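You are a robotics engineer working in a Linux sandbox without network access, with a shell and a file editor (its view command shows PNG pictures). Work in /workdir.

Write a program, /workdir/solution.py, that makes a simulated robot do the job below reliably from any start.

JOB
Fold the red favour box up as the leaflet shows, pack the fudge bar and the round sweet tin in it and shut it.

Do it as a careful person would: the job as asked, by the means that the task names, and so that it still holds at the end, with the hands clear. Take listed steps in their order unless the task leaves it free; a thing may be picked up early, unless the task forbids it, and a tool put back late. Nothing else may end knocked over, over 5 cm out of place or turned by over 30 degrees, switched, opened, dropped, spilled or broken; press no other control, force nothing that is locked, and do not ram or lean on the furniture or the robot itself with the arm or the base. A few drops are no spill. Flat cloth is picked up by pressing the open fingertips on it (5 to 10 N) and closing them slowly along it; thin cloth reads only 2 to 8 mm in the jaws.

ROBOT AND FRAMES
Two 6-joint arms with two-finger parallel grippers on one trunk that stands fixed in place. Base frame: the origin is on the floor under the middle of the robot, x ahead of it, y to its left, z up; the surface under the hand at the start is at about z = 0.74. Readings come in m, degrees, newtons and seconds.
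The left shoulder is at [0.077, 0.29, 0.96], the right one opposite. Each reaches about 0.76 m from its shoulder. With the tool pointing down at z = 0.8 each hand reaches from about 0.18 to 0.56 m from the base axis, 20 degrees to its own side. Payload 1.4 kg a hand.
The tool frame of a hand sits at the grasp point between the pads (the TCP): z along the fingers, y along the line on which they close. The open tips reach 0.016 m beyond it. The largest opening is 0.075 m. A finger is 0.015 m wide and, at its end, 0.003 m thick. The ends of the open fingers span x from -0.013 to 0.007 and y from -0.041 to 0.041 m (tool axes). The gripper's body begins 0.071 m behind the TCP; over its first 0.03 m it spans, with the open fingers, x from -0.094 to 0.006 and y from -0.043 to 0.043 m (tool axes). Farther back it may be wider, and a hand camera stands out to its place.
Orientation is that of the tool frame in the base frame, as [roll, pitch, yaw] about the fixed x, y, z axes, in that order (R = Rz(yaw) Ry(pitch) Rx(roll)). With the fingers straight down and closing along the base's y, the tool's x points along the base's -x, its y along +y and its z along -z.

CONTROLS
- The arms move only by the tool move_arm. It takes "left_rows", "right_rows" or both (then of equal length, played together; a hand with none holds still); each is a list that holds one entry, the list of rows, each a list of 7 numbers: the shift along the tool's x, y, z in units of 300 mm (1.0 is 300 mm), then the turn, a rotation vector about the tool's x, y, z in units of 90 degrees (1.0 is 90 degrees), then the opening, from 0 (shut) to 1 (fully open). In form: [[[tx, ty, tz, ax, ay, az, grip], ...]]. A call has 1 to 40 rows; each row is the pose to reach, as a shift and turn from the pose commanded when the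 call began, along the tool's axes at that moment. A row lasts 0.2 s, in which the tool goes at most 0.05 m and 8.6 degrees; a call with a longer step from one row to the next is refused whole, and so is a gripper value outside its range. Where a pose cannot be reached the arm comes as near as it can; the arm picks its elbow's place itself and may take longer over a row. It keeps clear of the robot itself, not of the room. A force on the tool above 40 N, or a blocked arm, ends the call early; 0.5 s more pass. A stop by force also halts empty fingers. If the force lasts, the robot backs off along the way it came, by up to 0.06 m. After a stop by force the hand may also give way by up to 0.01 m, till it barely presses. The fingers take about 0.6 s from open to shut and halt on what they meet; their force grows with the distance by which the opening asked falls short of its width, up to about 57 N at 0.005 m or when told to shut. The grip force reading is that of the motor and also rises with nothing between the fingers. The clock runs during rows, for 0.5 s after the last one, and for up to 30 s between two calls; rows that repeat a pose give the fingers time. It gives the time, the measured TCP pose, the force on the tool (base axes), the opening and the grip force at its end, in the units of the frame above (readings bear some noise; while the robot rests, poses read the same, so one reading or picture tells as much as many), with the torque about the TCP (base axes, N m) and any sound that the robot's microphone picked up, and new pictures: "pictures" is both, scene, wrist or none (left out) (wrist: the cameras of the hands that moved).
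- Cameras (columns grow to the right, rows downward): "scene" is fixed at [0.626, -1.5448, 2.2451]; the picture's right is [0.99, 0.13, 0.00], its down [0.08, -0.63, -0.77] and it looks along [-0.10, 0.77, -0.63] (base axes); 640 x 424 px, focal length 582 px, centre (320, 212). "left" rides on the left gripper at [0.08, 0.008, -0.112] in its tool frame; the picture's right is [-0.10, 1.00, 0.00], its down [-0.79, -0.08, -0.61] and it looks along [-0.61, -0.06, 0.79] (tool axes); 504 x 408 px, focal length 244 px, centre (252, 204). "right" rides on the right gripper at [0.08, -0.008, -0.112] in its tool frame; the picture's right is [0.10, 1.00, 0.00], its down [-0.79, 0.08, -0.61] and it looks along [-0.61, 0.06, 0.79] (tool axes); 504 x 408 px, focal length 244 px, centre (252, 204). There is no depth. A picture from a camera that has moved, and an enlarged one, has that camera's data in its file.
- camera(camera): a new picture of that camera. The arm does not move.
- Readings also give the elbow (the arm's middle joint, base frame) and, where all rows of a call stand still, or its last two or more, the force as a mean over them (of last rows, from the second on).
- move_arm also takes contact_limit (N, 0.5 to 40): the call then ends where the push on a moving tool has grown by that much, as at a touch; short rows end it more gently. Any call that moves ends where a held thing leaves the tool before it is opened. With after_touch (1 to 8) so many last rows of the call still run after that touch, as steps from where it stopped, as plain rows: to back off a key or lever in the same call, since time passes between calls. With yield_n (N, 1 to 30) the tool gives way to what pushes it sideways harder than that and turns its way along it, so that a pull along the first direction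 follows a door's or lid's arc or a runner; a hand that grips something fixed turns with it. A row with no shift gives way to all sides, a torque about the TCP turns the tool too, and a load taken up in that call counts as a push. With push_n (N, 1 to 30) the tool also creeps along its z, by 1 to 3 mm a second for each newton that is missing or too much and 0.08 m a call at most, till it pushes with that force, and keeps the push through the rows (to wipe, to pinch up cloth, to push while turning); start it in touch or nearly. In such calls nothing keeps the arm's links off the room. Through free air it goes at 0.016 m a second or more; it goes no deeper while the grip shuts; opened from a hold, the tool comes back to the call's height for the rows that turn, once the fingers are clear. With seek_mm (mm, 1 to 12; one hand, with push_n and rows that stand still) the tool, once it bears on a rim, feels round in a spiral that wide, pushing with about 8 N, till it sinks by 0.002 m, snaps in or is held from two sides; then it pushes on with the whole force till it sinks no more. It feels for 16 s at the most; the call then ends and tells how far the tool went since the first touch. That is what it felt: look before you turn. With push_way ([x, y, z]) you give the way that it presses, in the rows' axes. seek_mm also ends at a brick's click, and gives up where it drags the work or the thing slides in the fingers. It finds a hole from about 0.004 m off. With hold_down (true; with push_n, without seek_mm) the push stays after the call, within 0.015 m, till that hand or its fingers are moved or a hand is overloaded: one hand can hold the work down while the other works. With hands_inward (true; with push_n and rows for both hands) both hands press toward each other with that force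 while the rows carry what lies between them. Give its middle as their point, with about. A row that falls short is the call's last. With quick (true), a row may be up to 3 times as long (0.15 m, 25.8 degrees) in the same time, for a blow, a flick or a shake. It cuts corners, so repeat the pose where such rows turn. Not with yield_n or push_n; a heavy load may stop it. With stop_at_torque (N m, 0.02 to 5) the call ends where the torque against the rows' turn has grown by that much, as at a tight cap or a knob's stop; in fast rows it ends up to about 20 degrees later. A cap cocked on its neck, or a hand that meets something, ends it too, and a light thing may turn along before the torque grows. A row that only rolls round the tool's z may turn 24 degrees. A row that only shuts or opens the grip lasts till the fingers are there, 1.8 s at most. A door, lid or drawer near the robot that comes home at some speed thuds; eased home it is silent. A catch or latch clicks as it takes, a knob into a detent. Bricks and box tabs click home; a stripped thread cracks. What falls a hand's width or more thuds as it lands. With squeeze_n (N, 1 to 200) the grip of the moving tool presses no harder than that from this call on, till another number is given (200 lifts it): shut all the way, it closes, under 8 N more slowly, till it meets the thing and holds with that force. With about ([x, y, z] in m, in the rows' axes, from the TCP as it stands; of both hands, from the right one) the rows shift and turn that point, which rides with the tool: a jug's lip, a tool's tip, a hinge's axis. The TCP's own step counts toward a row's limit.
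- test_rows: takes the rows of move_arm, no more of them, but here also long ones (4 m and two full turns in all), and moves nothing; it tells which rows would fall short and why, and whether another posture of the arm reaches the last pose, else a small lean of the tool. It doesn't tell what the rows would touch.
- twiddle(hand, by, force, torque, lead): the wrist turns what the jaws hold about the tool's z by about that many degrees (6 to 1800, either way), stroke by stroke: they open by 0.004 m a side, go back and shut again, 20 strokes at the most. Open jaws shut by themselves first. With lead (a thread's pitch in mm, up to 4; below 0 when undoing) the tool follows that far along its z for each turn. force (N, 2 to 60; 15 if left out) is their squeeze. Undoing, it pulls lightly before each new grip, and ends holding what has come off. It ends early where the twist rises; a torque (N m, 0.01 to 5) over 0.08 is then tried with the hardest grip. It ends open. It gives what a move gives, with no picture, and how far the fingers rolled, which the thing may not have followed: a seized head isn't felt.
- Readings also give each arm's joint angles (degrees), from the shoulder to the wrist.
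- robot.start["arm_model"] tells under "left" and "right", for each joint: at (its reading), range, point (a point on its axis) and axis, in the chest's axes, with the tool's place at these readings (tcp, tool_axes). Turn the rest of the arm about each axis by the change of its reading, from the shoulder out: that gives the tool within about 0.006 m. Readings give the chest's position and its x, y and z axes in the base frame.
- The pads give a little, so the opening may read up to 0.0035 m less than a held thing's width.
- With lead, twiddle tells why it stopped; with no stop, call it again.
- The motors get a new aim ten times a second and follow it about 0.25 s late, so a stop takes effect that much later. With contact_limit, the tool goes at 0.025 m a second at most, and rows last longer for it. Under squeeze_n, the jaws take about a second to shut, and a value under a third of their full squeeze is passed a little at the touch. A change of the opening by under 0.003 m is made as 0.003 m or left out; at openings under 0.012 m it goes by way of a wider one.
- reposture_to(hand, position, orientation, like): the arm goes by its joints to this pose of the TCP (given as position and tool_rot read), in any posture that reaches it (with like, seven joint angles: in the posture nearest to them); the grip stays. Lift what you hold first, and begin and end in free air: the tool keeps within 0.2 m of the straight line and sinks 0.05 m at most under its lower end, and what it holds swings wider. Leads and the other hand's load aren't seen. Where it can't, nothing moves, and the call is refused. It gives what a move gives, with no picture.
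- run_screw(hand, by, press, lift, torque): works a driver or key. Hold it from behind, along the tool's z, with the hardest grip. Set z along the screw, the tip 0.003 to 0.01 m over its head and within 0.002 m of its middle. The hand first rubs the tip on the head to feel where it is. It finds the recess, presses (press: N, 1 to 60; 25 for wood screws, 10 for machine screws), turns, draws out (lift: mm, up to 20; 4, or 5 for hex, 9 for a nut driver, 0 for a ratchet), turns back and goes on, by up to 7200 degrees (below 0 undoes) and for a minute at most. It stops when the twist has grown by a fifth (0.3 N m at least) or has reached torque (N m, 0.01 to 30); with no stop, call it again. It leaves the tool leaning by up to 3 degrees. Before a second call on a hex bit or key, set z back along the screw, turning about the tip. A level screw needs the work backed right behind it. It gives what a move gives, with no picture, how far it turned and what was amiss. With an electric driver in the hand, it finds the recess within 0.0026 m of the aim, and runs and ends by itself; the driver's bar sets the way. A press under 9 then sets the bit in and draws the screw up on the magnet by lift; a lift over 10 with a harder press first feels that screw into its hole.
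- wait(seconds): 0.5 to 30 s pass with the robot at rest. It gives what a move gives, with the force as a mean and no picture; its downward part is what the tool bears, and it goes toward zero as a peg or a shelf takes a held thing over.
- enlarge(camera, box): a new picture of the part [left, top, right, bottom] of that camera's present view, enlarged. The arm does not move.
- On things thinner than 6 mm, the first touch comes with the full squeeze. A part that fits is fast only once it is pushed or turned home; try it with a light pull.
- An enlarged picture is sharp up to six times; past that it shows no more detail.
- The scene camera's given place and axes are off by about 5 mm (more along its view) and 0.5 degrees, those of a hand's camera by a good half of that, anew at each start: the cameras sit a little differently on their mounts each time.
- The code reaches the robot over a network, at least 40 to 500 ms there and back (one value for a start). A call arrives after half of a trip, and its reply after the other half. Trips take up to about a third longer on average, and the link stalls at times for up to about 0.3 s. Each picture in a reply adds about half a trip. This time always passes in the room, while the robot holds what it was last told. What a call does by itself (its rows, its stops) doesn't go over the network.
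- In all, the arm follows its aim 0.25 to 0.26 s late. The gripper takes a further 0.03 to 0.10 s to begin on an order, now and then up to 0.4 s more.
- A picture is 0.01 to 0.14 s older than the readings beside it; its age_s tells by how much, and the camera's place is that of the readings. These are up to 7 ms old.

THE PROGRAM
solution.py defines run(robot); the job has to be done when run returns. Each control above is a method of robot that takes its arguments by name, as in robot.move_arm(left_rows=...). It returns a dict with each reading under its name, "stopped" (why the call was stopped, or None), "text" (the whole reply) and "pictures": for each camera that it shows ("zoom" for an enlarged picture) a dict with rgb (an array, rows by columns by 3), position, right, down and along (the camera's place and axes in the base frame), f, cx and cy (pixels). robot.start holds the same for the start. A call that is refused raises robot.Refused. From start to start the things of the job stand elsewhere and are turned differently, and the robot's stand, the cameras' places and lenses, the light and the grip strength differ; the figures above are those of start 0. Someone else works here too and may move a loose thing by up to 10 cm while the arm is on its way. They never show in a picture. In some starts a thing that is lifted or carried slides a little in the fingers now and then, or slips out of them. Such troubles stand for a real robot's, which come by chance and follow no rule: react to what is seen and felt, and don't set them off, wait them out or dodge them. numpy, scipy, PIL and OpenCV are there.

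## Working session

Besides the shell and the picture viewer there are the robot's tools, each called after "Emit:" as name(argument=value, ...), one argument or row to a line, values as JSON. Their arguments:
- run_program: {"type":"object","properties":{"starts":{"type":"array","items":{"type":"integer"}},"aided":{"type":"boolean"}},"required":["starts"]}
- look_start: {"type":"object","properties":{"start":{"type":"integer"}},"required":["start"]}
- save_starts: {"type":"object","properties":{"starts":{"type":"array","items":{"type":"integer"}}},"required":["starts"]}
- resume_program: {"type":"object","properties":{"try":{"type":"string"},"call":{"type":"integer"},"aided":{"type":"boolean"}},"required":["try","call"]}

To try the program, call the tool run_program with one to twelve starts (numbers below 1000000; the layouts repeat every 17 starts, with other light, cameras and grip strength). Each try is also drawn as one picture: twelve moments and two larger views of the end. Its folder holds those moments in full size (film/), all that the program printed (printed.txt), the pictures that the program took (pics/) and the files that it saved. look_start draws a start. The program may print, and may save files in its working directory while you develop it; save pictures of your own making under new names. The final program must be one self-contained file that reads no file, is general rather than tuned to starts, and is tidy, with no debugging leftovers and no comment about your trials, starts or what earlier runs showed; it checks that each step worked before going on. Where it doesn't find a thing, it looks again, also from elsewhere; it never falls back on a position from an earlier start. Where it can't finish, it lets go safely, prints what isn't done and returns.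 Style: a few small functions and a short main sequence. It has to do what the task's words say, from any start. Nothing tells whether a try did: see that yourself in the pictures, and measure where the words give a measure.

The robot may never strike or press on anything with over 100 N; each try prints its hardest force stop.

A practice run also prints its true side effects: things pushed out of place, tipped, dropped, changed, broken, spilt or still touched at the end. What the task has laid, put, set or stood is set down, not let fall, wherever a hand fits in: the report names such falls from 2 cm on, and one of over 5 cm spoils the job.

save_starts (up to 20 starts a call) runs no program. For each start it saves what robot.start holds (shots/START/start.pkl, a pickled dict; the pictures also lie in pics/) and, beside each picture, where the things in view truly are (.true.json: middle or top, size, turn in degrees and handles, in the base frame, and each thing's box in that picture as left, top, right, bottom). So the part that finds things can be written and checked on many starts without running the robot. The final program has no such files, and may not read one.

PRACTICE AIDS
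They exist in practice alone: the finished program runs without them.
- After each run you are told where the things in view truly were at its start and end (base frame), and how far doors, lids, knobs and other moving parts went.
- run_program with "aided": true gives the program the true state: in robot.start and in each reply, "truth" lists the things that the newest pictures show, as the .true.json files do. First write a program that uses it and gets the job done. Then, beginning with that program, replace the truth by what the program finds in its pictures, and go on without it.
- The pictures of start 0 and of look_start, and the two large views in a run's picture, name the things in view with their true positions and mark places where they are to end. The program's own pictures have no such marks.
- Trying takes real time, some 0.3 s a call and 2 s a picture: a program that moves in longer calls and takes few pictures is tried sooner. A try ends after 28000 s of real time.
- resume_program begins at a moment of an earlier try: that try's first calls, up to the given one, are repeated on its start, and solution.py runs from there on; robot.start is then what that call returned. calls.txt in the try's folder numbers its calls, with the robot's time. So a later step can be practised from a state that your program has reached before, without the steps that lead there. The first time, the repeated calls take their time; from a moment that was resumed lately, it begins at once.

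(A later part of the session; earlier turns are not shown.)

```bash
cd /workdir/dev; cat src/e_rig.py; cat src/h_main.py
```

```text
# ---------------------------------------------------------------- the robot as a whole

SCENE_SIZE = np.array([640, 424])
SIGHT = np.array([0, -sin(19), cos(19)])


def camera_of(picture):
    axes = Rotation.from_matrix(np.stack([picture["right"], picture["down"], picture["along"]], 1))
    return pose(picture["position"], axes.as_rotvec(degrees=True))


def slot(crease):
    return ANGLES.start + CREASES.index(crease)


class Rig:
    """The robot with its two arms and what it knows of the box and the room."""

    def __init__(self, robot):
        self.robot, self.readings, self.clicks = robot, dict(robot.start), 0
        self.left, self.right = self.arms = Arm(self, "left"), Arm(self, "right")
        mounts = {camera: camera_of(picture) for camera, picture in robot.start["pictures"].items()}
        self.tracker = Tracker(mounts | {arm.hand: inv(arm.reading()) @ mounts[arm.hand] for arm in self.arms})
        self.known, self.bent, self.trusted = dict.fromkeys(CREASES, 0), set(), set()
        self.room, self.unpacked, self.scene_focal = Room(), list(GOODS), robot.start["pictures"]["scene"]["f"]
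        self.expect_box(on_table(0.35, 0, 0))

    def call(self, control, **arguments):
        try:
            reply = getattr(self.robot, control)(**arguments)
        except self.robot.Refused as refusal:
            raise Failed(f"the robot refused a call ({refusal})") from refusal
        self.readings.update(reply)
        self.clicks += str(reply.get("heard")).count("click")
        return reply

    @property
    def box(self):
        return on_table(*self.tracker.state[SLIDE])

    @property
    def locked(self):
        return {crease for crease, angle in self.known.items() if angle}

    def angle(self, crease):
        return self.tracker.state[slot(crease)]

    def panels(self, angles=None, moved=np.eye(4)):
        """The poses of the panels as they are, or as they would be with some creases at other angles."""
        return panel_poses(moved @ self.box, [(angles or {}).get(crease, self.angle(crease)) for crease in CREASES])

    def hinge(self, crease):
        """The crease's frame: x along it, y over the unfolded panel, z the way that it folds."""
        return self.panels()[PANELS[crease].parent] @ PANELS[crease].hinge

    def expect_box(self, T):
        self.tracker.state[SLIDE] = *T[:2, 3], turn_of(T)[2]

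    def expect(self, angles):
        """Note that these creases are being bent and should come to rest near these angles."""
        for crease, angle in angles.items():
            self.known.pop(crease, None)
            self.bent |= {crease, PANELS[crease].parent} & (CREASES - self.known.keys())
            self.tracker.state[slot(crease)] = angle

    def view(self, camera, span=0.32):
        if camera == "scene":
            x, y, z = apply(inv(self.tracker.mounts[camera]) @ self.box, (0, 0.05, 0.06))
            corners = np.array([(x - span, y - 0.75 * span), (x + span, y + 0.75 * span)]) * self.scene_focal / z
            window = (corners + SCENE_SIZE / 2).clip(0, SCENE_SIZE)
            picture = self.call("enlarge", camera=camera, box=window.astype(int).ravel().tolist())["pictures"]["zoom"]
        else:
            picture = self.call("camera", camera=camera)["pictures"][camera]
        view = View(camera, picture, {arm.hand: (arm.joints, arm.width) for arm in self.arms})
        self.tracker.hide_robot(view)
        return view

    def sight(self, name, centre, reach):
        view = self.view("right")
        self.room.locate(name, view, self.tracker.camera(view, self.tracker.state), centre, reach)

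    def guess(self, views, far, turn, creases):
        """A rough state from a search for the box this far round, for a hand camera's tilt, and for these creases' angles."""
        state = self.tracker.search(views, self.tracker.state, SLIDE, (far, far, turn), far)
        for view in views[1:]:
            if view.camera not in self.trusted:
                state = self.tracker.search([view], state, ERRORS[view.camera].start + np.arange(9, 12), 10, 0.06)
        for crease in sorted(creases, key=slot):
            state = self.tracker.scan(views, state, crease)
        return state

    def look(self, span=0.32, far=0.14, turn=45):
        """Find the box and the angles of its creases anew, and return the views that bear them out."""
        views, tracker = [self.view(camera, span) for camera in ("scene", "left", "right")], self.tracker
        tracker.reset(SLIDE, (0.015, 0.015, 4))
        tracker.reset(TILT, (0.0004, 0.2, 0.15), (TABLE + CARD / 2, 0, 0))
        for crease in CREASES:
            tracker.reset([slot(crease)], 1.5 if crease in self.known else 5, self.known.get(crease))
        for arm in self.arms:
            tracker.reset(JITTER[arm.hand], JITTER_SPREAD * (6 if arm.has_box or norm(arm.preload) > 2 else 1), 0)
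        fits, free = [], CREASES - self.known.keys() | {"lid"}
        for search in ((0.015, 5, self.bent), (0.015, 5, free), (far, turn, free)):
            fits.append(tracker.fit(views, self.guess(views, *search)))
            if fits[-1].surplus(0.7) > 10:
                break
        fit = max(fits, key=Fit.surplus)
        if fit.surplus() < 15:
            raise Failed("the box is not to be seen")
        self.trusted |= {view.camera for view, good in zip(views, fit.found > 0.5 * fit.due + 15) if good}
        fitting = [view for view, good in zip(views, fit.found >= 0.4 * fit.due) if good]
        tracker.state, tracker.doubt, *_ = fit if fitting == views else tracker.fit(fitting, fit.state)
        self.bent.clear()
        return fitting


def watch(arm, place, target, roll=None):
    """Take the open hand to this place, with its camera on the target and, if given, its wrist at this roll, as near as it can."""
    poses = tips_at(place)
    misses = np.degrees(np.arccos(unit(apply(inv(poses @ arm.rig.tracker.mounts[arm.hand]), target)) @ SIGHT))
    if roll is not None:
        misses = np.maximum(misses, 0.8 * abs(joints_for(arm.hand, poses)[:, 5] - roll))
    poses, misses = poses[misses < 50], misses[misses < 50]
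    costs = arm.strain(Step(poses, JAWS))[1].sum(0) + misses**2 / 10
    arm.begin(Step(poses[costs < costs.min(initial=IMPOSSIBLE) + 12], JAWS))


def viewpoint(arm, target, side, height):
    """A place this high over the table, short of the target as seen from the arm's foot or from so far to one side."""
    back = spin(Z, side)[:3, :3] @ unit((FOOT[arm.hand] - target) * (1, 1, 0))
    return np.maximum(target + 0.13 * back, (0.27, -1, TABLE + height))


def stand_by(arm, aside=0.24):
    """Take the hand out of the other's way, to where it sees the box."""
    box = arm.rig.box
    watch(arm, (0.3, box[1, 3] - 0.04 - aside * arm.side, 0.98), apply(box, (0, 0.02, 0.04)))


def approach(arm, *steps):
    """Plan these steps, go to the first, look again, and return them all as they now lie."""
    rig, before = arm.rig, arm.rig.box
    steps = arm.plan(*steps)
    arm.travel(steps[0])
    rig.look()
    if norm(apply(rig.box, PANELS["floor"].outline) - apply(before, PANELS["floor"].outline), axis=1).max() > 0.012:
        raise Failed("the box has moved")
    return [step._replace(pose=rig.box @ inv(before) @ step.pose) for step in steps]


def locate(rig, name):
    """Find a thing on the table with the right hand's camera: from close by, or else from higher up and other sides."""
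    arm, centre = rig.right, rig.room.things.get(name, rig.room.things["board"] @ pose(SIZES[name] * Z))[:3, 3]
    for side, height, reach in ((0, 0.13, 0.1), (0, 0.22, 0.2), (70, 0.2, 0.2), (-70, 0.2, 0.3)):
        with suppress(Failed):
            watch(arm, viewpoint(arm, centre, side, height), centre + 0.04 * Z)
            return rig.sight(name, centre, reach)
    raise Failed(f"the {name} is not to be seen")


def survey(rig):
    """Find the flat box, learn each arm's errors from several views of it, and draw a plan of the table."""
    def look_round(*ranges):
        for view in rig.look(0.7, *ranges):
            if view.camera in rig.trusted:
                rig.room.add(view, rig.tracker.camera(view, rig.tracker.state), rig.box)

    for arm in rig.arms:
        arm.synchronise()
    look_round(0.35, 180)
    for arm in rig.arms:
        stand_by(arm)
    for arm, place, target in ((rig.left, (0.36, 0.1, 1.04), (0.5, 0.15, TABLE)), (rig.right, (0.3, -0.4, 1.02), (0.45, -0.4, TABLE))):
        middle = apply(rig.box, 0.04 * Y)
        for roll in (-55, 0, 55):
            watch(arm, viewpoint(arm, middle, -roll, 0.14), middle, roll)
            look_round()
        watch(arm, place + rig.box[1, 3] * Y, target + rig.box[1, 3] * Y)
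        look_round()
        stand_by(arm)
    rig.room.survey(rig.panels())
    for name in reversed(GOODS):
        locate(rig, name)



# ---------------------------------------------------------------- packing

def in_box(rig, name):
    return (abs(apply(inv(rig.box), rig.room.things[name][:3, 3])[:2]) < mm(66, 34)).all()


def places_in_box(rig, name):
    """Poses that a thing may have in the box, beside the other thing."""
    other, = (apply(inv(rig.box), rig.room.things[good][:3, 3]) for good in GOODS if good != name)
    yaws = (78, 90, 102, 258, 270, 282) if name == "fudge bar" else range(0, 360, 30)
    return rig.box @ pose((-0.036 * np.sign(other[0]), 0.002, CARD / 2 + SIZES[name][2])) @ spin(Z, yaws)


def lowering(poses, height, jaws):
    return [Step(pose(above * Z) @ poses, jaws, holding=True) for above in (height, 0)]


def draw_nearer(arm, name):
    """Slide a thing toward the arm under a light touch of the fingertips. Drawn by its near end, the bar swings into line."""
    ends = apply(arm.rig.room.things[name], np.outer((1, -1), X) * (SIZES[name][0] - 0.054) * 0.8)
    start = min(ends, key=lambda end: norm(end - FOOT[arm.hand]))
    ahead, poses = unit((FOOT[arm.hand] - start) * (1, 1, 0)), tips_at(start, ATTITUDES[ATTITUDES[:, 2, 2] > -cos(45)])
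    touch, _ = arm.begin(*lowering(poses, 0.03, 0), Step(pose(0.05 * ahead) @ poses, holding=True))
    arm.move(touch, touch._replace(force=-2.5 * Z), pace=0.006)
    on_top, end = arm.tool, pose(0.05 * ahead) @ arm.tool
    arm.move(Step(on_top, 0, -4 * Z), Step(end, 0, 2 * ahead - 4 * Z), Step(end), Step(pose(0.04 * Z) @ end), pace=0.008)


def plan_grip(arm, name):
    """Steps to hover over a thing and to get round it, in a grip that will also do in the box."""
    rig, (_, width, height) = arm.rig, SIZES[name]
    grips = tips_at((0.005 - height) * Z, closing_along(Y)[closing_along(Y)[:, 2, 2] < -cos(45)])
    puts = lowering(places_in_box(rig, name)[:, None] @ grips, 0.085, width + 0.014)
    costs = sum(arm.strain(step)[1].sum(0) for step in puts).reshape(-1, len(grips)).min(0)
    for _ in range(4):
        picks = rig.room.things[name] @ spin(Z, range(0, 180, 180 if name == "fudge bar" else 10))
        with suppress(Failed):
            return arm.plan(*lowering(picks[:, None] @ grips[costs < costs.min() + 10], 0.055, JAWS), limit=110)
        draw_nearer(arm, name)
        locate(rig, name)
    raise Failed(f"the {name} cannot be gripped where it lies")


def pick_up(arm, name):
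    """Take a thing in a light grip and lift it."""
    rig = arm.rig
    above, grip = plan_grip(arm, name)
    planned = rig.room.things[name]
    arm.travel(above)
    rig.sight(name, planned[:3, 3], 0.06)
    moved = inv(planned) @ rig.room.things[name]
    if norm(moved[:3, 3]) > 0.02 or abs(moved[0, 1]) > sin(10):
        raise Failed(f"the {name} has moved")
    grip = planned @ pose(moved[:3, 3], ((turn_of(moved)[2] + 90) % 180 - 90) * Z) @ inv(planned) @ grip.pose
    for height in (0.025, 0):
        arm.move(Step(pose(height * Z) @ grip, JAWS))
        arm.trim()
    arm.grip_lightly(Step(grip), SQUEEZE[name])
    arm.load, arm.grasp = name, inv(pose(rig.room.things[name][:3, 3], bearing(-grip[0, 1], grip[1, 1]) * Z)) @ grip
    arm.move(Step(pose(0.04 * Z) @ grip))


def set_down(arm, places):
    """Set the load down at one of these poses, and lift the hand off it."""
    over, down = approach(arm, *lowering(places @ arm.grasp, 0.085, 0))
    arm.move(over, Step(pose(0.015 * Z) @ down.pose))
    arm.trim()
    arm.move(Step(down.pose, 0, -2 * Z), pace=0.004)
    arm.rig.room.things[arm.load] = down.pose @ inv(arm.grasp)
    arm.load, jaws = None, arm.width + 0.014
    arm.move(*(step._replace(jaws=jaws) for step in (down, down, over)), squeeze_n=200)


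def pack(arm):
    """Put the nearer of the goods that are still outside into the box."""
    rig = arm.rig
    name = arm.load or min(rig.unpacked, key=lambda good: norm(rig.room.things[good][:3, 3] - FOOT[arm.hand]))
    for hand in rig.arms:
        let_go(hand)
    stand_by(arm.other)
    if not arm.load:
        rig.look()
        locate(rig, name)
        if not in_box(rig, name):
            pick_up(arm, name)
    if arm.load:
        set_down(arm, places_in_box(rig, name))
        locate(rig, name)
    if not in_box(rig, name):
        raise Failed(f"the {name} is not in the box")
    rig.unpacked.remove(name)


# ---------------------------------------------------------------- the job

def clear_hands(rig):
    """Let go of the box and take the empty hands away from it."""
    for arm in sorted(rig.arms, key=lambda arm: arm.has_box):
        with suppress(Failed):
            let_go(arm)
        with suppress(Failed):
            if not arm.load:
                arm.move(Step(arm.tool, min(arm.width + 0.015, JAWS)), squeeze_n=200)
                stand_by(arm)


def attempt(rig, step, *arguments):
    """Do a step; where it fails, stand back, look at the box anew and try again."""
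    for tries_left in (3, 2, 1, 0):
        try:
            return step(*arguments)
        except Failed as trouble:
            if not tries_left:
                raise
            print(f"Trying again: {trouble}.")
            clear_hands(rig)
            rig.bent = set(CREASES) - rig.known.keys()
            with suppress(Failed):
                rig.look()


def run(robot):
    rig = Rig(robot)
    left, right = rig.arms
    steps = [(survey, rig), (fold_front_wall, rig), (fold_back_wall, rig), (fold_all_ears, rig),
             (fold_side, right), (fold_side, left), (fold_wing, left), (fold_wing, right), (fold_tuck, rig),
             (carry, right, SHUT_ZONE), (pack, right), (pack, right), (shut_lid, rig)]
    try:
        while steps:
            attempt(rig, *steps[0])
            del steps[0]
        print("The box is folded, packed and shut.")
    except Failed as trouble:
        print(f"Stopped, as {trouble}. Not done:", ", ".join(step.__name__.replace("_", " ") for step, *_ in steps))
        with suppress(Failed):
            if right.load:
                set_down(right, rig.room.things[right.load])
    clear_hands(rig)
```

```bash
cd /workdir/dev; cat go.py; ls; cat harness.py 2>/dev/null | head -220
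```

```text
"""go.py real|local START[,START] stage,stage [from=mark[@rundir]] [set=code] [k=v sim options]"""
import sys,os,glob,zlib,base64,pickle,re,time
os.environ['OPENBLAS_NUM_THREADS']='1'
sys.path.insert(0,'/workdir/dev')
mode,starts,todo=sys.argv[1],sys.argv[2].split(','),sys.argv[3].split(',');opt=dict(a.split('=',1) for a in sys.argv[4:]);start=int(starts[0])
frm=opt.pop('from',None);cols=int(opt.pop('cols',4));exp=opt.pop('exp','exp.py');show=opt.pop('v','.?!M');wd=opt.pop('wd',f'/tmp/loc{start}');res=''
if frm:
    M=[]
    for s in starts:
        if mode=='local': f=f'{wd}/mark_{frm}.pkl'
        else: f=sorted(glob.glob(f"/workdir/runs/{frm.split('@')[1] if '@' in frm else ''}*_start{s}/mark_{frm.split('@')[0]}.pkl"))[-1]
        M.append(pickle.load(open(f,'rb')))
        if mode=='real': print('resume try',f.split('/')[-2],'call',M[-1]['dev']['n'])
    res=base64.b64encode(zlib.compress(pickle.dumps(M))).decode()
src=''.join(open(f).read() for f in sorted(glob.glob('/workdir/dev/src/*.py')))+open('/workdir/dev/harness.py').read()+open('/workdir/dev/'+exp).read()+f'\nSTART={start}\nTODO={todo!r}\nRESUME={res!r}\n'+opt.pop('set','')+'\n'
if mode=='real': open('/workdir/solution.py','w').write(src);sys.exit()
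import sim,util
os.makedirs(wd,exist_ok=True);os.chdir(wd)
for f in glob.glob('*.png')+glob.glob('look*'): os.remove(f)
open('prog.py','w').write(src);t0=time.time()
robot=pickle.load(open(f'sim_{frm}.pkl','rb')) if frm else sim.Sim(start,**{k:eval(v) for k,v in opt.items()})
G={};exec(compile(src,wd+'/prog.py','exec'),G);G['run'](robot)
print(''.join(l for l in open('log.txt') if (l[0] in show or l[0] not in '.+?!M') and not re.match(r'\. \d+ (end_front|let_go)',l)),f'real {time.time()-t0:.0f}s')
f=sorted(glob.glob('z*.png'),key=lambda s:int(re.findall(r'\d+',s)[0]))
if f: util.montage(f,cols,'/workdir/pics/z.png')
base.py
bw.py
dbg.py
ed.py
exp.py
ge.py
go.py
gs.py
harness.py
kin.py
last.sh
lay.py
ld.py
logs
old
ov.py
pc.py
pl.py
py
rect.py
rm.py
rooms.pkl
sim.py
src
t.py
t2.py
tr.py
tun.py
two
util.py
v1.py
vt.py

# ================= dev harness
import builtins,pickle,base64,zlib,traceback,time,sys,copy
from PIL import Image
np.set_printoptions(precision=1,suppress=True,linewidth=200)
_log=open('log.txt','w');DEV=dict(n=0,T={},k=0);CHEAT=0;FILM=SPLIT=()
def print(*a): builtins.print(*a,file=_log,flush=True)
def LOCAL(rig): return type(rig.robot).__name__=='Sim'
def abbr(n): return ''.join(w[0] for w in n.split())
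def I(v): return ' '.join(str(int(round(x))) for x in v)
def caller(skip=('approach','begin','<genexpr>','watch','_look','_plan','_move')):
    f=sys._getframe(2)
    while f.f_code.co_name in skip: f=f.f_back
    return f.f_code.co_name
_call=Rig.call
def _logged(rig,control,**kw):
    r=_call(rig,control,**kw);DEV['n']+=1
    for x in r.get('truth',[]): DEV['T'][x['name'].replace('red favour box ','')]=dict(x,n=DEV['n'])
    for l in r.get('text','').split('\n'):
        if l and not l.startswith(('clock','left_','right_','chest')) and not any(k in l for k in('joints allow','as was asked','its own','taken','so far')): print('!NOTE',DEV['n'],re.sub(r'; the commanded.*|\(the readings are.*|out of reach, approached as far as the arm can: row \d+|the force on the tool passed its limit','',l)[:150])
    for a in rig.arms:
        if a.hand+'_rows' in kw and re.search("short by|leant on",r['text']):
            K=a.links(a.joints);b=hull(K,a.width);g=np.min([norm(b-b.clip(*k),axis=-1) for k in TRUNK],0)-BALL_RADIUS;f=cdist(b,np.linspace(K[0,:3,3]-.03*Z,K[2,:3,3],20)).min(1)-BALL_RADIUS+(BALL_LINK<3);h=a.gaps(K,a.width,None)[1,0]
            print('!NEAR',*[f'{n} {v.min()*1000:.0f} L{BALL_LINK[v.argmin()]}({I(BALL_CENTRE[v.argmin()]*1000)})@{I(b[v.argmin()]*1000)};' for n,v in(('trunk',g),('self',f),('any',h))])
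    if r.get('stopped') and LOCAL(rig): print('!STOP',r['stopped'])
    return r
Rig.call=_logged
def tbox():
    b=DEV['T']['red favour box'];return pose(b['centre'],b['yaw']*Z)
def tang(c): return DEV['T'].get(c,{}).get('now',0)
def tstr(every=False):
    if 'red favour box' not in DEV['T']: return ''
    b=DEV['T']['red favour box'];old=DEV.setdefault('old',{});o=f"[{b['centre'][0]*1000:.0f} {b['centre'][1]*1000:.0f} {b['yaw']:.0f}"+(f" z{b['centre'][2]*1000-741.4:.0f} t{b.get('tilt')}]" if b.get('tilt') else ']')
    if not every and o==old.get('box'): o=''
    else: old['box']=o
    for c in CREASES:
        if abs(tang(c)-(0 if every else old.get(c,0)))>1.9 and not(every and 'r w' not in c[:0] and c[:4] in('left','righ') and 'wing' not in c and tang(c.split()[0]+' outer wall')>88): o+=f" {abbr(c)}:{tang(c):.0f}";old[c]=tang(c)
    return o
def estr(rig): return '('+I(rig.tracker.state[[0,1,5]]*(1000,1000,1))+') '+' '.join(f"{abbr(c)}:{rig.angle(c):.0f}" for c in CREASES if c not in rig.known)
def show(arm,tag='',pt=TIP*Z):
    rig=arm.rig;B=inv(rig.box);t=''
    if LOCAL(rig): t=' '.join(f"{a}/{abbr(b) if b in PANELS else b}={f:.0f}" for (a,b),f in rig.robot.touch.items() if f>.5 and a[0]==arm.hand[0].upper() and not(b=='front wall' and f>45));rig.robot.touch.clear()
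    print('.',DEV['n'],tag,arm.hand[0],I(apply(B@arm.tool,pt)*1000),'e',I((apply(B@arm.tool,pt)-apply(B@arm.goal,pt))*1000),'F',I(B[:3,:3]@rig.readings[arm.hand+'_ft_force']),f"w{arm.width*1000:.1f}/{rig.readings[arm.hand+'_grip_force'] if not LOCAL(rig) else 0:.0f}",tstr(),t)
def save(im,name=None):
    DEV['k']+=1;Image.fromarray(im).save(f"{name or 'z'}{DEV['k']}.png")
EYE=(.15,.55,.3)
def zoom(rig,at=(0,.03,.06),half=.2):
    if LOCAL(rig): save(rig.robot.view(apply(rig.box,np.add(at,EYE)),apply(rig.box,at),150*norm(EYE)/half))
_m=Arm.move
def _move(arm,*steps,**k):
    for part in [[s] for s in steps] if caller() in SPLIT else [steps]:
        try: _m(arm,*part,**k)
        finally:
            show(arm,caller()[-9:]+(' <'+I(-10*part[0].pose[:3,2]@arm.rig.box[:3,:3])+'|'+I(10*part[0].pose[:3,0]@arm.rig.box[:3,:3])+'>' if caller() in SPLIT else ''),part[-1].point)
            if caller() in FILM: zoom(arm.rig)
Arm.move=_move
_p=Arm.plan
def _plan(arm,*steps,**k):
    S=_p(arm,*steps,**k);c=[arm.strain(s)[1][:,0] for s in S]
    if np.max(c)>15: print('?' if np.max(c)<100 else '!','plan',caller(),arm.hand[0],*[f'{i}:'+''.join(f'{n}{v:.0f}' for n,v in zip('jch',r) if v>15) for i,r in enumerate(c) if r.max()>15])
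    return S
Arm.plan=_plan
def digest(rgb): return zlib.crc32(np.ascontiguousarray(rgb[::7,::7]).tobytes())
_V=View.__init__
def _view(v,camera,picture,arms):
    _V(v,camera,picture,arms);DEV.setdefault('views',[]).append((camera,{k:digest(x) if k=='rgb' else x for k,x in picture.items()},arms))
View.__init__=_view
def freeze(rig):
    return dict(dev=DEV,arms=[{k:v for k,v in a.__dict__.items() if k!='rig'} for a in rig.arms],tracker=rig.tracker.__dict__,room=dict(things=rig.room.things,lean=np.float16(rig.room.lean),to_edge=np.float16(rig.room.to_edge.clip(-.05,.1)),to_tall=np.float16(rig.room.to_tall.clip(-.1,.2))),
            rig={k:v for k,v in rig.__dict__.items() if k not in('robot','readings','left','right','arms','tracker','room')},readings={k:v for k,v in rig.readings.items() if k not in('pictures','truth','arm_model')})
_l=Rig.look;_f=Tracker.fit
def _fit(t,*a):
    r=_f(t,*a);DEV['fit']=r[2],r[3];DEV['nf']=DEV.get('nf',0)+1;return r
Tracker.fit=_fit
def _look(rig,*a,**k):
    st=freeze(rig);st.pop('room');st=copy.deepcopy(st);t=rig.tracker;err=views=None
    try: views=_l(rig,*a,**k)
    except Failed as e: err=e
    st.update(views=DEV.pop('views'),T=DEV['T'],after=t.state,caller=caller());pickle.dump(st,open(f"look{DEV['n']:04d}.pkl",'wb'))
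    q=f"{DEV['fit'][1].sum()/max(1,DEV['fit'][0].sum()):.2f}"+'*'*(DEV.pop('nf')-1)
    if 'red favour box' not in DEV['T']: print('!' if err else '+',DEV['n'],'look',caller(),q,estr(rig))
    else:
        true=np.r_[tbox()[:2,3],turn_of(tbox())[2]];d=t.state[[0,1,5]]-true
        if caller()=='look_round': DEV['off']=d*(1,1,0)
        d=(d-DEV['off'])*(1000,1000,1);bad=[c for c in CREASES if abs(rig.angle(c)-tang(c))>5 and DEV['T'].get(c,{}).get('n',0)>DEV['n']-3 and rig.known.get(c)!=90]
        wrong=err or bad or (abs(d)>(4,4,2)).any()
        print('!' if wrong else '+',DEV['n'],'look',caller(),q,'LOST'*bool(err),'d',I(d),*[f"{abbr(c)}:{rig.angle(c):.0f}/{tang(c):.0f}" for c in CREASES if c in bad or c in st['rig']['bent']])
        if CHEAT and wrong:
            views=views or [];t.__dict__.update(st['tracker']);t.state[[0,1,5]]=true+DEV['off'];rig.bent=set();err=None
            for c in CREASES:
                if c not in rig.known: t.state[slot(c)]=tang(c)
    if err: raise err
    return views
Rig.look=_look
def mark(rig,name):
    pickle.dump(freeze(rig),open(f'mark_{name}.pkl','wb'));print('MARK',name,DEV['n'],f"t={rig.readings['clock']:.0f}",tstr(True) or estr(rig))
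    if LOCAL(rig): pickle.dump(rig.robot,open(f'sim_{name}.pkl','wb'))
def restore(robot,st):
    rig=Rig.__new__(Rig);rig.__dict__.update(st['rig']);rig.robot=robot;rig.readings=st['readings'];DEV.update(st['dev']);DEV['k']=0
    rig.tracker=Tracker.__new__(Tracker);rig.tracker.__dict__.update(st['tracker']);rig.room=Room();rig.room.__dict__.update(st.get('room',{}))
    rig.left,rig.right=rig.arms=Arm.__new__(Arm),Arm.__new__(Arm)
    for a,d in zip(rig.arms,st['arms']): a.__dict__.update(d);a.rig=rig
    return rig
def run(robot):
    if RESUME:
        marks=pickle.loads(zlib.decompress(base64.b64decode(RESUME)))
        rig=restore(robot,min(marks,key=lambda m:sum(norm(np.subtract(m['readings'][k],robot.start[k])) for k in('left_position','right_position'))))
    else:
        rig=Rig(robot)
        for x in robot.start.get('truth',[]): DEV['T'][x['name'].replace('red favour box ','')]=x
    try: stages(rig)
    except Exception: print('!',(lambda t:t.strip().split(chr(10))[-1] if "Failed:" in t else t[-700:])(traceback.format_exc(-3)));show(rig.left);show(rig.right);zoom(rig)
_follow=Arm.follow
def _checked(arm,rows,**o):
    q=np.array([r[0] for r in rows]);m=np.minimum(q-LOWEST,HIGHEST-q).min(0)
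    if m.min()<0: print('!LIMIT',arm.hand,m)
    return _follow(arm,rows,**o)
Arm.follow=_checked
_sight=Rig.sight;_survey=Room.survey
def _sighted(rig,name,centre,reach):
    x=lambda:DEV['T'].get({'sweet tin':'round sweet tin'}.get(name,name))
    if LOCAL(rig):
        rig.call('wait',seconds=.5)
        if x(): rig.room.things[name]=pose(np.add(x()['centre'],SIZES[name]*Z/2)+DEV['off'],x()['yaw']*Z*(name=='fudge bar'))
        return
    o='MISSED'
    try:
        _sight(rig,name,centre,reach);T=rig.room.things[name];o=I(T[:3,3]*1000)
        if x(): o='d '+I((T[:3,3]-SIZES[name]*Z/2-x()['centre']-DEV['off'])*1000)+f" {(turn_of(T)[2]-x()['yaw']+90)%180-90:.0f}"*(name=='fudge bar')
    finally:
        print('!' if o=='MISSED' else '+',DEV['n'],'sight',name[:5],f"{DEV['score']:.2f}",o)
        pickle.dump(dict(freeze(rig),views=DEV.pop('views'),T=DEV['T'],after=rig.tracker.state,args=(name,centre,reach)),open(f"sight{DEV['n']:04d}.pkl",'wb'))
Rig.sight=_sighted
_best=best_outline
def best_outline(*a):
    r=_best(*a);DEV['score']=r[0]
    return r
def _surveyed(room,panels):
    if not LOCAL(sys._getframe(1).f_locals['rig']): return _survey(room,panels)
    room.__dict__.update(pickle.load(open('/workdir/dev/rooms.pkl','rb'))[START%17])
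Room.survey=_surveyed
def where(rig,panel,*at):
    return I(1000*apply(inv(rig.box)@panel_poses(rig.robot.body('floor'),[tang(c) for c in CREASES])[panel],mm(*at,0)))
def ranges(arm,*steps):
    C=np.array([arm.strain(s)[1] for s in steps]);ok=C[:,0]<IMPOSSIBLE
    print('M ok',*[f'{o.sum()}' for o in ok],'all',*[f"{I(-10*steps[1].pose[i,:3,2]@arm.rig.box[:3,:3])}|{I(10*steps[1].pose[i,:3,0]@arm.rig.box[:3,:3])}:{I(C[:,:,i].max(0))};" for i in np.flatnonzero(ok.sum(0)>=ok.sum(0).max())[::2]])
```

```bash
cd /workdir/dev; cat exp.py; cat ed.py; cat logs; cat two; ls ../runs | tail -12
```

```text
def stages(rig):
    L,R=rig.arms
    S=dict(sur=(survey,rig),front=(fold_front_wall,rig),back=(fold_back_wall,rig),ears=(fold_all_ears,rig),sr=(fold_side,R),sl=(fold_side,L),wl=(fold_wing,L),wr=(fold_wing,R),tuck=(fold_tuck,rig),toD=(carry,R,SHUT_ZONE),p1=(pack,R),p2=(pack,R),shut=(shut_lid,rig),end=(clear_hands,rig))
    K=list(S)
    for name in (K[K.index(TODO[0].split('-')[0]):K.index(TODO[0].split('-')[1])+1] if '-' in TODO[0] else TODO):
        step=S.get(name) or (globals()['st_'+name],rig)
        attempt(rig,*step) if RETRY else step[0](*step[1:])
        mark(rig,name)
RETRY=0
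def st_lock(rig):
    clear_hands(rig);s=rig.robot
    for h in FOOT: s.d.eq_active[s.m.equality(h).id]=1
    s.set_angles({'wall':90,'ear':90})
    for a in rig.arms: rig.known|=flap(a,90,90,90)|{"front wall": 90, "back wall": 90}
    rig.look()
def st_w88(rig):
    rig.robot.set_angles({'wing':86});rig.expect({'left lid wing':88,'right lid wing':88});rig.look()
"""edit helpers: fn(file,text) replaces/adds top-level defs or methods by name; sub(file,a,b)"""
import re,glob
def path(f): return glob.glob(f'/workdir/dev/src/{f}_*.py')[0] if len(f)==1 else '/workdir/dev/'+f
def sub(f,a,b):
    s=open(path(f)).read();assert s.count(a)==1,(s.count(a),a);open(path(f),'w').write(s.replace(a,b))
def span(s,name,ind):
    m=re.search(rf'^{ind}(def|class) {name}\b',s,re.M);assert m,name
    e=re.compile(rf'\n+(?=^ {{0,{len(ind)}}}[^\s]|\Z)',re.M).search(s,m.end());return m.start(),e.start()
def fn(f,text,name=None):
    text=text.strip('\n');ind,_,nm=re.match(r'( *)(def|class) (\w+)',text).groups();s=open(path(f)).read();i,j=span(s,name or nm,ind);open(path(f),'w').write(s[:i]+text+s[j:])
def rm(f,name,ind=''):
    s=open(path(f)).read();i,j=span(s,name,ind);open(path(f),'w').write(s[:i]+s[j:].lstrip('\n'))
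def show(f,*names):
    s=open(path(f)).read()
    for n in names:
        ind=re.search(rf'^( *)(def|class) {n}\b',s,re.M)[1];i,j=span(s,n,ind);print(s[i:j])
#!/bin/bash
# logs RUN : notable lines of each start's log
for d in /workdir/runs/$1*; do echo "== ${d##*/}"; grep -B${B:-0} -v -E "^[${X:-.+}] " $d/log.txt | grep -v -E "^--|so far" | cut -c1-${W:-150}; done
#!/bin/bash
# two A B args... : run the replica on two starts
cd /workdir/dev; a=$1; b=$2; shift 2
for s in $a $b; do timeout 570 python3 go.py local $s "$@" > /tmp/o$s 2>&1 & done; wait
for s in $a $b; do echo "== $s"; grep -B${B:-0} -v '^\. ' /tmp/o$s | grep -v '^--' | cut -c1-170; done
062_start1
062_start4
062_start6
062_start9
063_start1
063_start10
063_start12
063_start14
063_start2
063_start3
063_start5
063_start9
```

```bash
cd /workdir/dev; cat src/a_geom.py | sed -n 1,240p
```

```text
"""Fold the red favour box as its leaflet shows, pack the fudge and the tin, and shut it.

Lengths are in metres and angles in degrees. Poses are 4 x 4 matrices. The box frame lies in the
middle of the floor panel, with x to the box's right, y toward the lid and z up.
"""
import re
from contextlib import suppress
from itertools import product
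from typing import NamedTuple

import cv2
import numpy as np
from numpy.linalg import inv, norm
from scipy import ndimage
from scipy.spatial.distance import cdist
from scipy.spatial.transform import Rotation

TABLE = 0.74
CARD = 0.0028
TIP = 0.016
JAWS = 0.075
X, Y, Z = np.eye(3)
RANDOM = np.random.default_rng(0)


class Failed(Exception):
    """A step did not work."""


# ---------------------------------------------------------------- poses

def sin(angle):
    return np.sin(np.radians(angle))


def cos(angle):
    return np.cos(np.radians(angle))


def bearing(y, x):
    return np.degrees(np.arctan2(y, x))


def mm(*lengths):
    return np.array(lengths) / 1000


def unit(v):
    return v / (norm(v, axis=-1, keepdims=True) + 1e-12)


def pose(place=(0, 0, 0), turn=(0, 0, 0)):
    """The pose, or array of poses, with this place and this rotation vector."""
    T = np.zeros((*np.broadcast(place, turn).shape[:-1], 4, 4)) + np.eye(4)
    if np.any(turn):
        T[..., :3, :3] = Rotation.from_rotvec(np.radians(turn)).as_matrix()
    T[..., :3, 3] = place
    return T


def spin(axis, angle):
    """The pose, or array of poses, that turns about this axis."""
    K = np.zeros((4, 4))
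    K[:3, :3] = [(0, -axis[2], axis[1]), (axis[2], 0, -axis[0]), (-axis[1], axis[0], 0)]
    return np.eye(4) + np.multiply.outer(sin(angle), K) + np.multiply.outer(1 - cos(angle), K @ K)


def on_table(x, y, yaw):
    """The box's pose, or an array of poses, with its floor on the table."""
    return pose(np.stack([x, y, 0 * x + TABLE + CARD / 2], -1)) @ spin(Z, yaw)


def turn_of(T):
    return Rotation.from_matrix(T[:3, :3]).as_rotvec(degrees=True)


def apply(T, points):
    """Carry a point, or an array of points, by a pose or by each of an array of poses."""
    shift = T[..., :3, 3] if np.ndim(points) == 1 else T[..., None, :3, 3]
    return np.asarray(points) @ np.swapaxes(T[..., :3, :3], -1, -2) + shift


def blend(A, B, share):
    T = A @ pose(turn=share * turn_of(inv(A) @ B))
    T[:3, 3] += share * (B - A)[:3, 3]
    return T


def hand_at(place, along, camera, point=(0, 0, TIP)):
    """The tool pose that has `point` at `place`, the fingers `along` and the camera on that side."""
    z = unit(np.array(along, float))
    y = unit(np.cross(z, camera))
    T = np.eye(4)
    T[:3, :3] = np.stack([np.cross(y, z), y, z], 1)
    T[:3, 3] = place - T[:3, :3] @ point
    return T


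# ---------------------------------------------------------------- the arms' geometry

LINK_SHIFTS = [pose((x, 0, z)) for x, z in ((0, 0), (0.02, 0), (0, 0.264), (-0.06, 0.245), (0, 0.074), (0, 0))]
LINK_AXES = np.array([Z, Y, Y, Y, X, Z])
WRIST = np.array([-0.044, 0, -0.1663])
MASSES = np.array([0, 1.47, 0.98, 0.47, 0.4, 0.7])
CENTRES = np.array([(0, 0, 0), (0, 0, 0.132), (-0.054, 0, 0.122), (0.05, 0, 0.06), (0, 0, 0), (0, 0, 0.07)])
LOWEST = np.array([-140, -85, 20, -87, -87, -117])
HIGHEST = np.array([140, 115, 173, 87, 87, 117])
FOOT = {"left": np.array([0.06, 0.3, 0.96]), "right": np.array([0.06, -0.3, 0.96])}


def link_poses(hand, joints):
    """The poses of the six joints and of the tool."""
    poses = [pose(FOOT[hand])]
    for shift, axis, angle in zip(LINK_SHIFTS, LINK_AXES, np.moveaxis(joints, -1, 0)):
        poses.append(poses[-1] @ shift @ spin(axis, angle))
    return np.stack(poses[1:] + [poses[-1] @ pose(-WRIST)], -3)


def joint_torques(links, point, force):
    """What a force on this point does about each joint."""
    axes = (links[..., :6, :3, :3] @ LINK_AXES[..., None])[..., 0]
    return (np.cross(point[..., None, :] - links[..., :6, :3, 3], force) * axes).sum(-1)


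def joints_for(hand, T):
    """The joint angles that put the tool at T; out of reach the arm is left stretched."""
    x, y, z = np.moveaxis(apply(T, WRIST) - FOOT[hand], -1, 0)
    swing = bearing(y, x)
    R = spin(Z, -swing) @ T
    pitch = (bearing(R[..., 0, 2], R[..., 2, 2]) + 30) % 360 - 30
    lean, roll = bearing(-R[..., 1, 2], np.hypot(R[..., 1, 0], R[..., 1, 1])), bearing(R[..., 1, 0], R[..., 1, 1])
    out, up = np.hypot(x, y) - 0.02 - 0.074 * sin(pitch), z - 0.074 * cos(pitch)
    upper, fore = 0.264, np.hypot(0.06, 0.245)
    bend = np.degrees(np.arccos(np.clip((out**2 + up**2 - upper**2 - fore**2) / (2 * upper * fore), -1, 1)))
    shoulder = bearing(out, up) - bearing(fore * sin(bend), upper + fore * cos(bend))
    elbow = bend + bearing(0.06, 0.245)
    return np.stack([swing, shoulder, elbow, pitch - shoulder - elbow, lean, roll], -1)


def pose_in_range(hand, joints):
    """The tool's pose at these joint angles, leant back as far as their ranges demand."""
    T = link_poses(hand, joints)[-1]
    for _ in range(5):
        near = link_poses(hand, joints_for(hand, T).clip(LOWEST, HIGHEST))[-1]
        if np.allclose(near, T):
            break
        T[:3, :3] = blend(T, near, 0.5)[:3, :3]
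    return near


def true_links(hand, joints, errors):
    """Where the links are at these motor angles, given the errors of the foot, the joints and their sag."""
    links = link_poses(hand, joints)
    centres = (links[..., :6, :3, :3] @ CENTRES[..., None])[..., 0] + links[..., :6, :3, 3]
    load = MASSES @ np.tril(joint_torques(links[..., None, :, :, :], centres, -9.81 * Z))
    links = link_poses(hand, joints + errors[..., 6:12] + errors[..., 12:18] * load)
    return pose(FOOT[hand] + errors[..., :3], errors[..., 3:6])[..., None, :, :] @ pose(-FOOT[hand]) @ links


def hull_balls():
    """Balls that cover an arm: the link of each, how it moves with the jaws, its centre and its radius."""
    rods = [(1, 0, (0, 0, 150, 42), (0, 0, 264, 42)), (2, 0, (-60, 0, 40, 38), (-60, 0, 245, 38)),
            (3, 0, (-45, 0, 10, 34), (-60, 0, 74, 34)), (4, 0, (0, 0, -10, 33), (0, 0, 55, 33)),
            (6, 0, (0, 0, -112, 13), (60, 0, -112, 13)), (6, 0, (85, -4, -120, 26), (85, 4, -120, 26))]
    rods += [(6, 0, (x, -29, -86, 16), (x, 29, -86, 16)) for x in (-8, -44, -80)]
    finger = [((3.5, 1, 9, 2.3), (3, 3, -10, 3.3)), ((-7, 1, 10, 2.3), (-25, 3, -10, 3.3)),
              ((2, 4, -16, 4), (-3, 10, -45, 9)), ((-30, 4, -16, 4), (-55, 10, -47, 9)),
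              ((-9, 3, -10, 3.3), (-28, 10, -45, 9)), ((-4, 10, -60, 10), (-85, 10, -60, 10))]
    rods += [(6, side, *np.multiply(ends, (1, side, 1, 1))) for side in (1, -1) for ends in finger]
    balls = np.array([(link, side, *ball / 1000) for link, side, a, b in rods
                      for ball in np.linspace(a, b, 2 + int(1.1 * norm(np.subtract(a, b)) / (a[3] + b[3])))])
    return balls[:, 0].astype(int), balls[:, 1], balls[:, 2:5], balls[:, 5]


BALL_LINK, BALL_SIDE, BALL_CENTRE, BALL_RADIUS = hull_balls()
BALL_BERTH = np.where(BALL_LINK < 4, 0.024, 0.009)
BALL_MARGIN = np.where(BALL_SIDE, 0.2 * norm(BALL_CENTRE - TIP * Z, axis=1) - 0.001, 0.02).clip(max=0.02)


def hull(links, width):
    links = links[..., BALL_LINK, :3, :]
    return (links[..., :3] @ (BALL_CENTRE + np.outer(BALL_SIDE * width / 2, Y))[..., None])[..., 0] + links[..., 3]


# ---------------------------------------------------------------- the box's geometry

class Panel(NamedTuple):
    parent: str
    hinge: np.ndarray
    outline: np.ndarray


def cut_panel(parent, at, outward, outline):
    """A panel of the flat blank (mm). Its hinge frame has x along the crease and y out over the panel."""
    y = np.array([*outward, 0.0])
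    hinge = pose(mm(*at, 0))
    hinge[:3, :2] = np.stack([np.cross(y, Z), y], 1)
    corners = cv2.convexHull(np.float32(outline))[:, 0] / 1000
    return Panel(parent, hinge, np.c_[corners, np.zeros(len(corners))])


def cut_blank():
    def across(*half):
        return [(side * x, y) for x, y in half for side in (1, -1)]

    panels = {
        "floor": cut_panel(None, (0, 0), (0, 1), across((108.2, -66.5), (108.2, 66.5))),
        "front wall": cut_panel("floor", (0, -66.5), (0, -1), across((106.3, -66.5), (106.3, -131.4))),
        "back wall": cut_panel("floor", (0, 66.5), (0, 1), across((106.3, 66.5), (106.3, 131.4))),
        "lid": cut_panel("back wall", (0, 131.4), (0, 1), across((97.3, 131.4), (97.3, 260.7))),
        "tuck flap": cut_panel("lid", (0, 260.7), (0, 1), across(
            (92.5, 260.7), (92.5, 298), (89.6, 309), (81.5, 317), (70.5, 320))),
    }
    ear = [(105, 70), (163.5, 70), (167.4, 74), (167.4, 113), (142.6, 126.7), (105, 129.2)]
    wing = [(97, 134.5), (107, 136.2), (115, 140), (124, 146.6), (136, 160.2), (153, 188.6), (153, 235), (97, 254.6)]
    for side, sign in (("right", 1), ("left", -1)):
        for name, parent, at, outline in (
                ("front ear", "front wall", (105, -66.5), [(x, -y) for x, y in ear]),
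                ("back ear", "back wall", (105, 66.5), ear),
                ("outer wall", "floor", (108.2, 0), [(108.2, 68), (173.3, 68), (173.3, -68), (108.2, -68)]),
                ("wall top", f"{side} outer wall", (173.3, 0), [(173.3, 63.7), (180.2, 63.7), (180.2, -63.7), (173.3, -63.7)]),
                ("inner wall", f"{side} wall top", (180.2, 0), [(180.2, 63.7), (243.5, 60.6), (243.5, -60.6), (180.2, -63.7)]),
                ("lid wing", "lid", (97, 131.4), wing)):
            panels[f"{side} {name}"] = cut_panel(parent, (sign * at[0], at[1]), (sign, 0), np.array(outline) * (sign, 1))
    return panels


PANELS = cut_blank()
CREASES = list(PANELS)[1:]


def panel_poses(floor, angles):
    """For each panel, the pose that carries it from the flat blank to where it is."""
    poses = {"floor": floor}
    for name, angle in zip(CREASES, angles):
        parent, hinge, _ = PANELS[name]
        poses[name] = poses[parent] @ hinge @ spin(X, angle) @ inv(hinge)
    return poses
```

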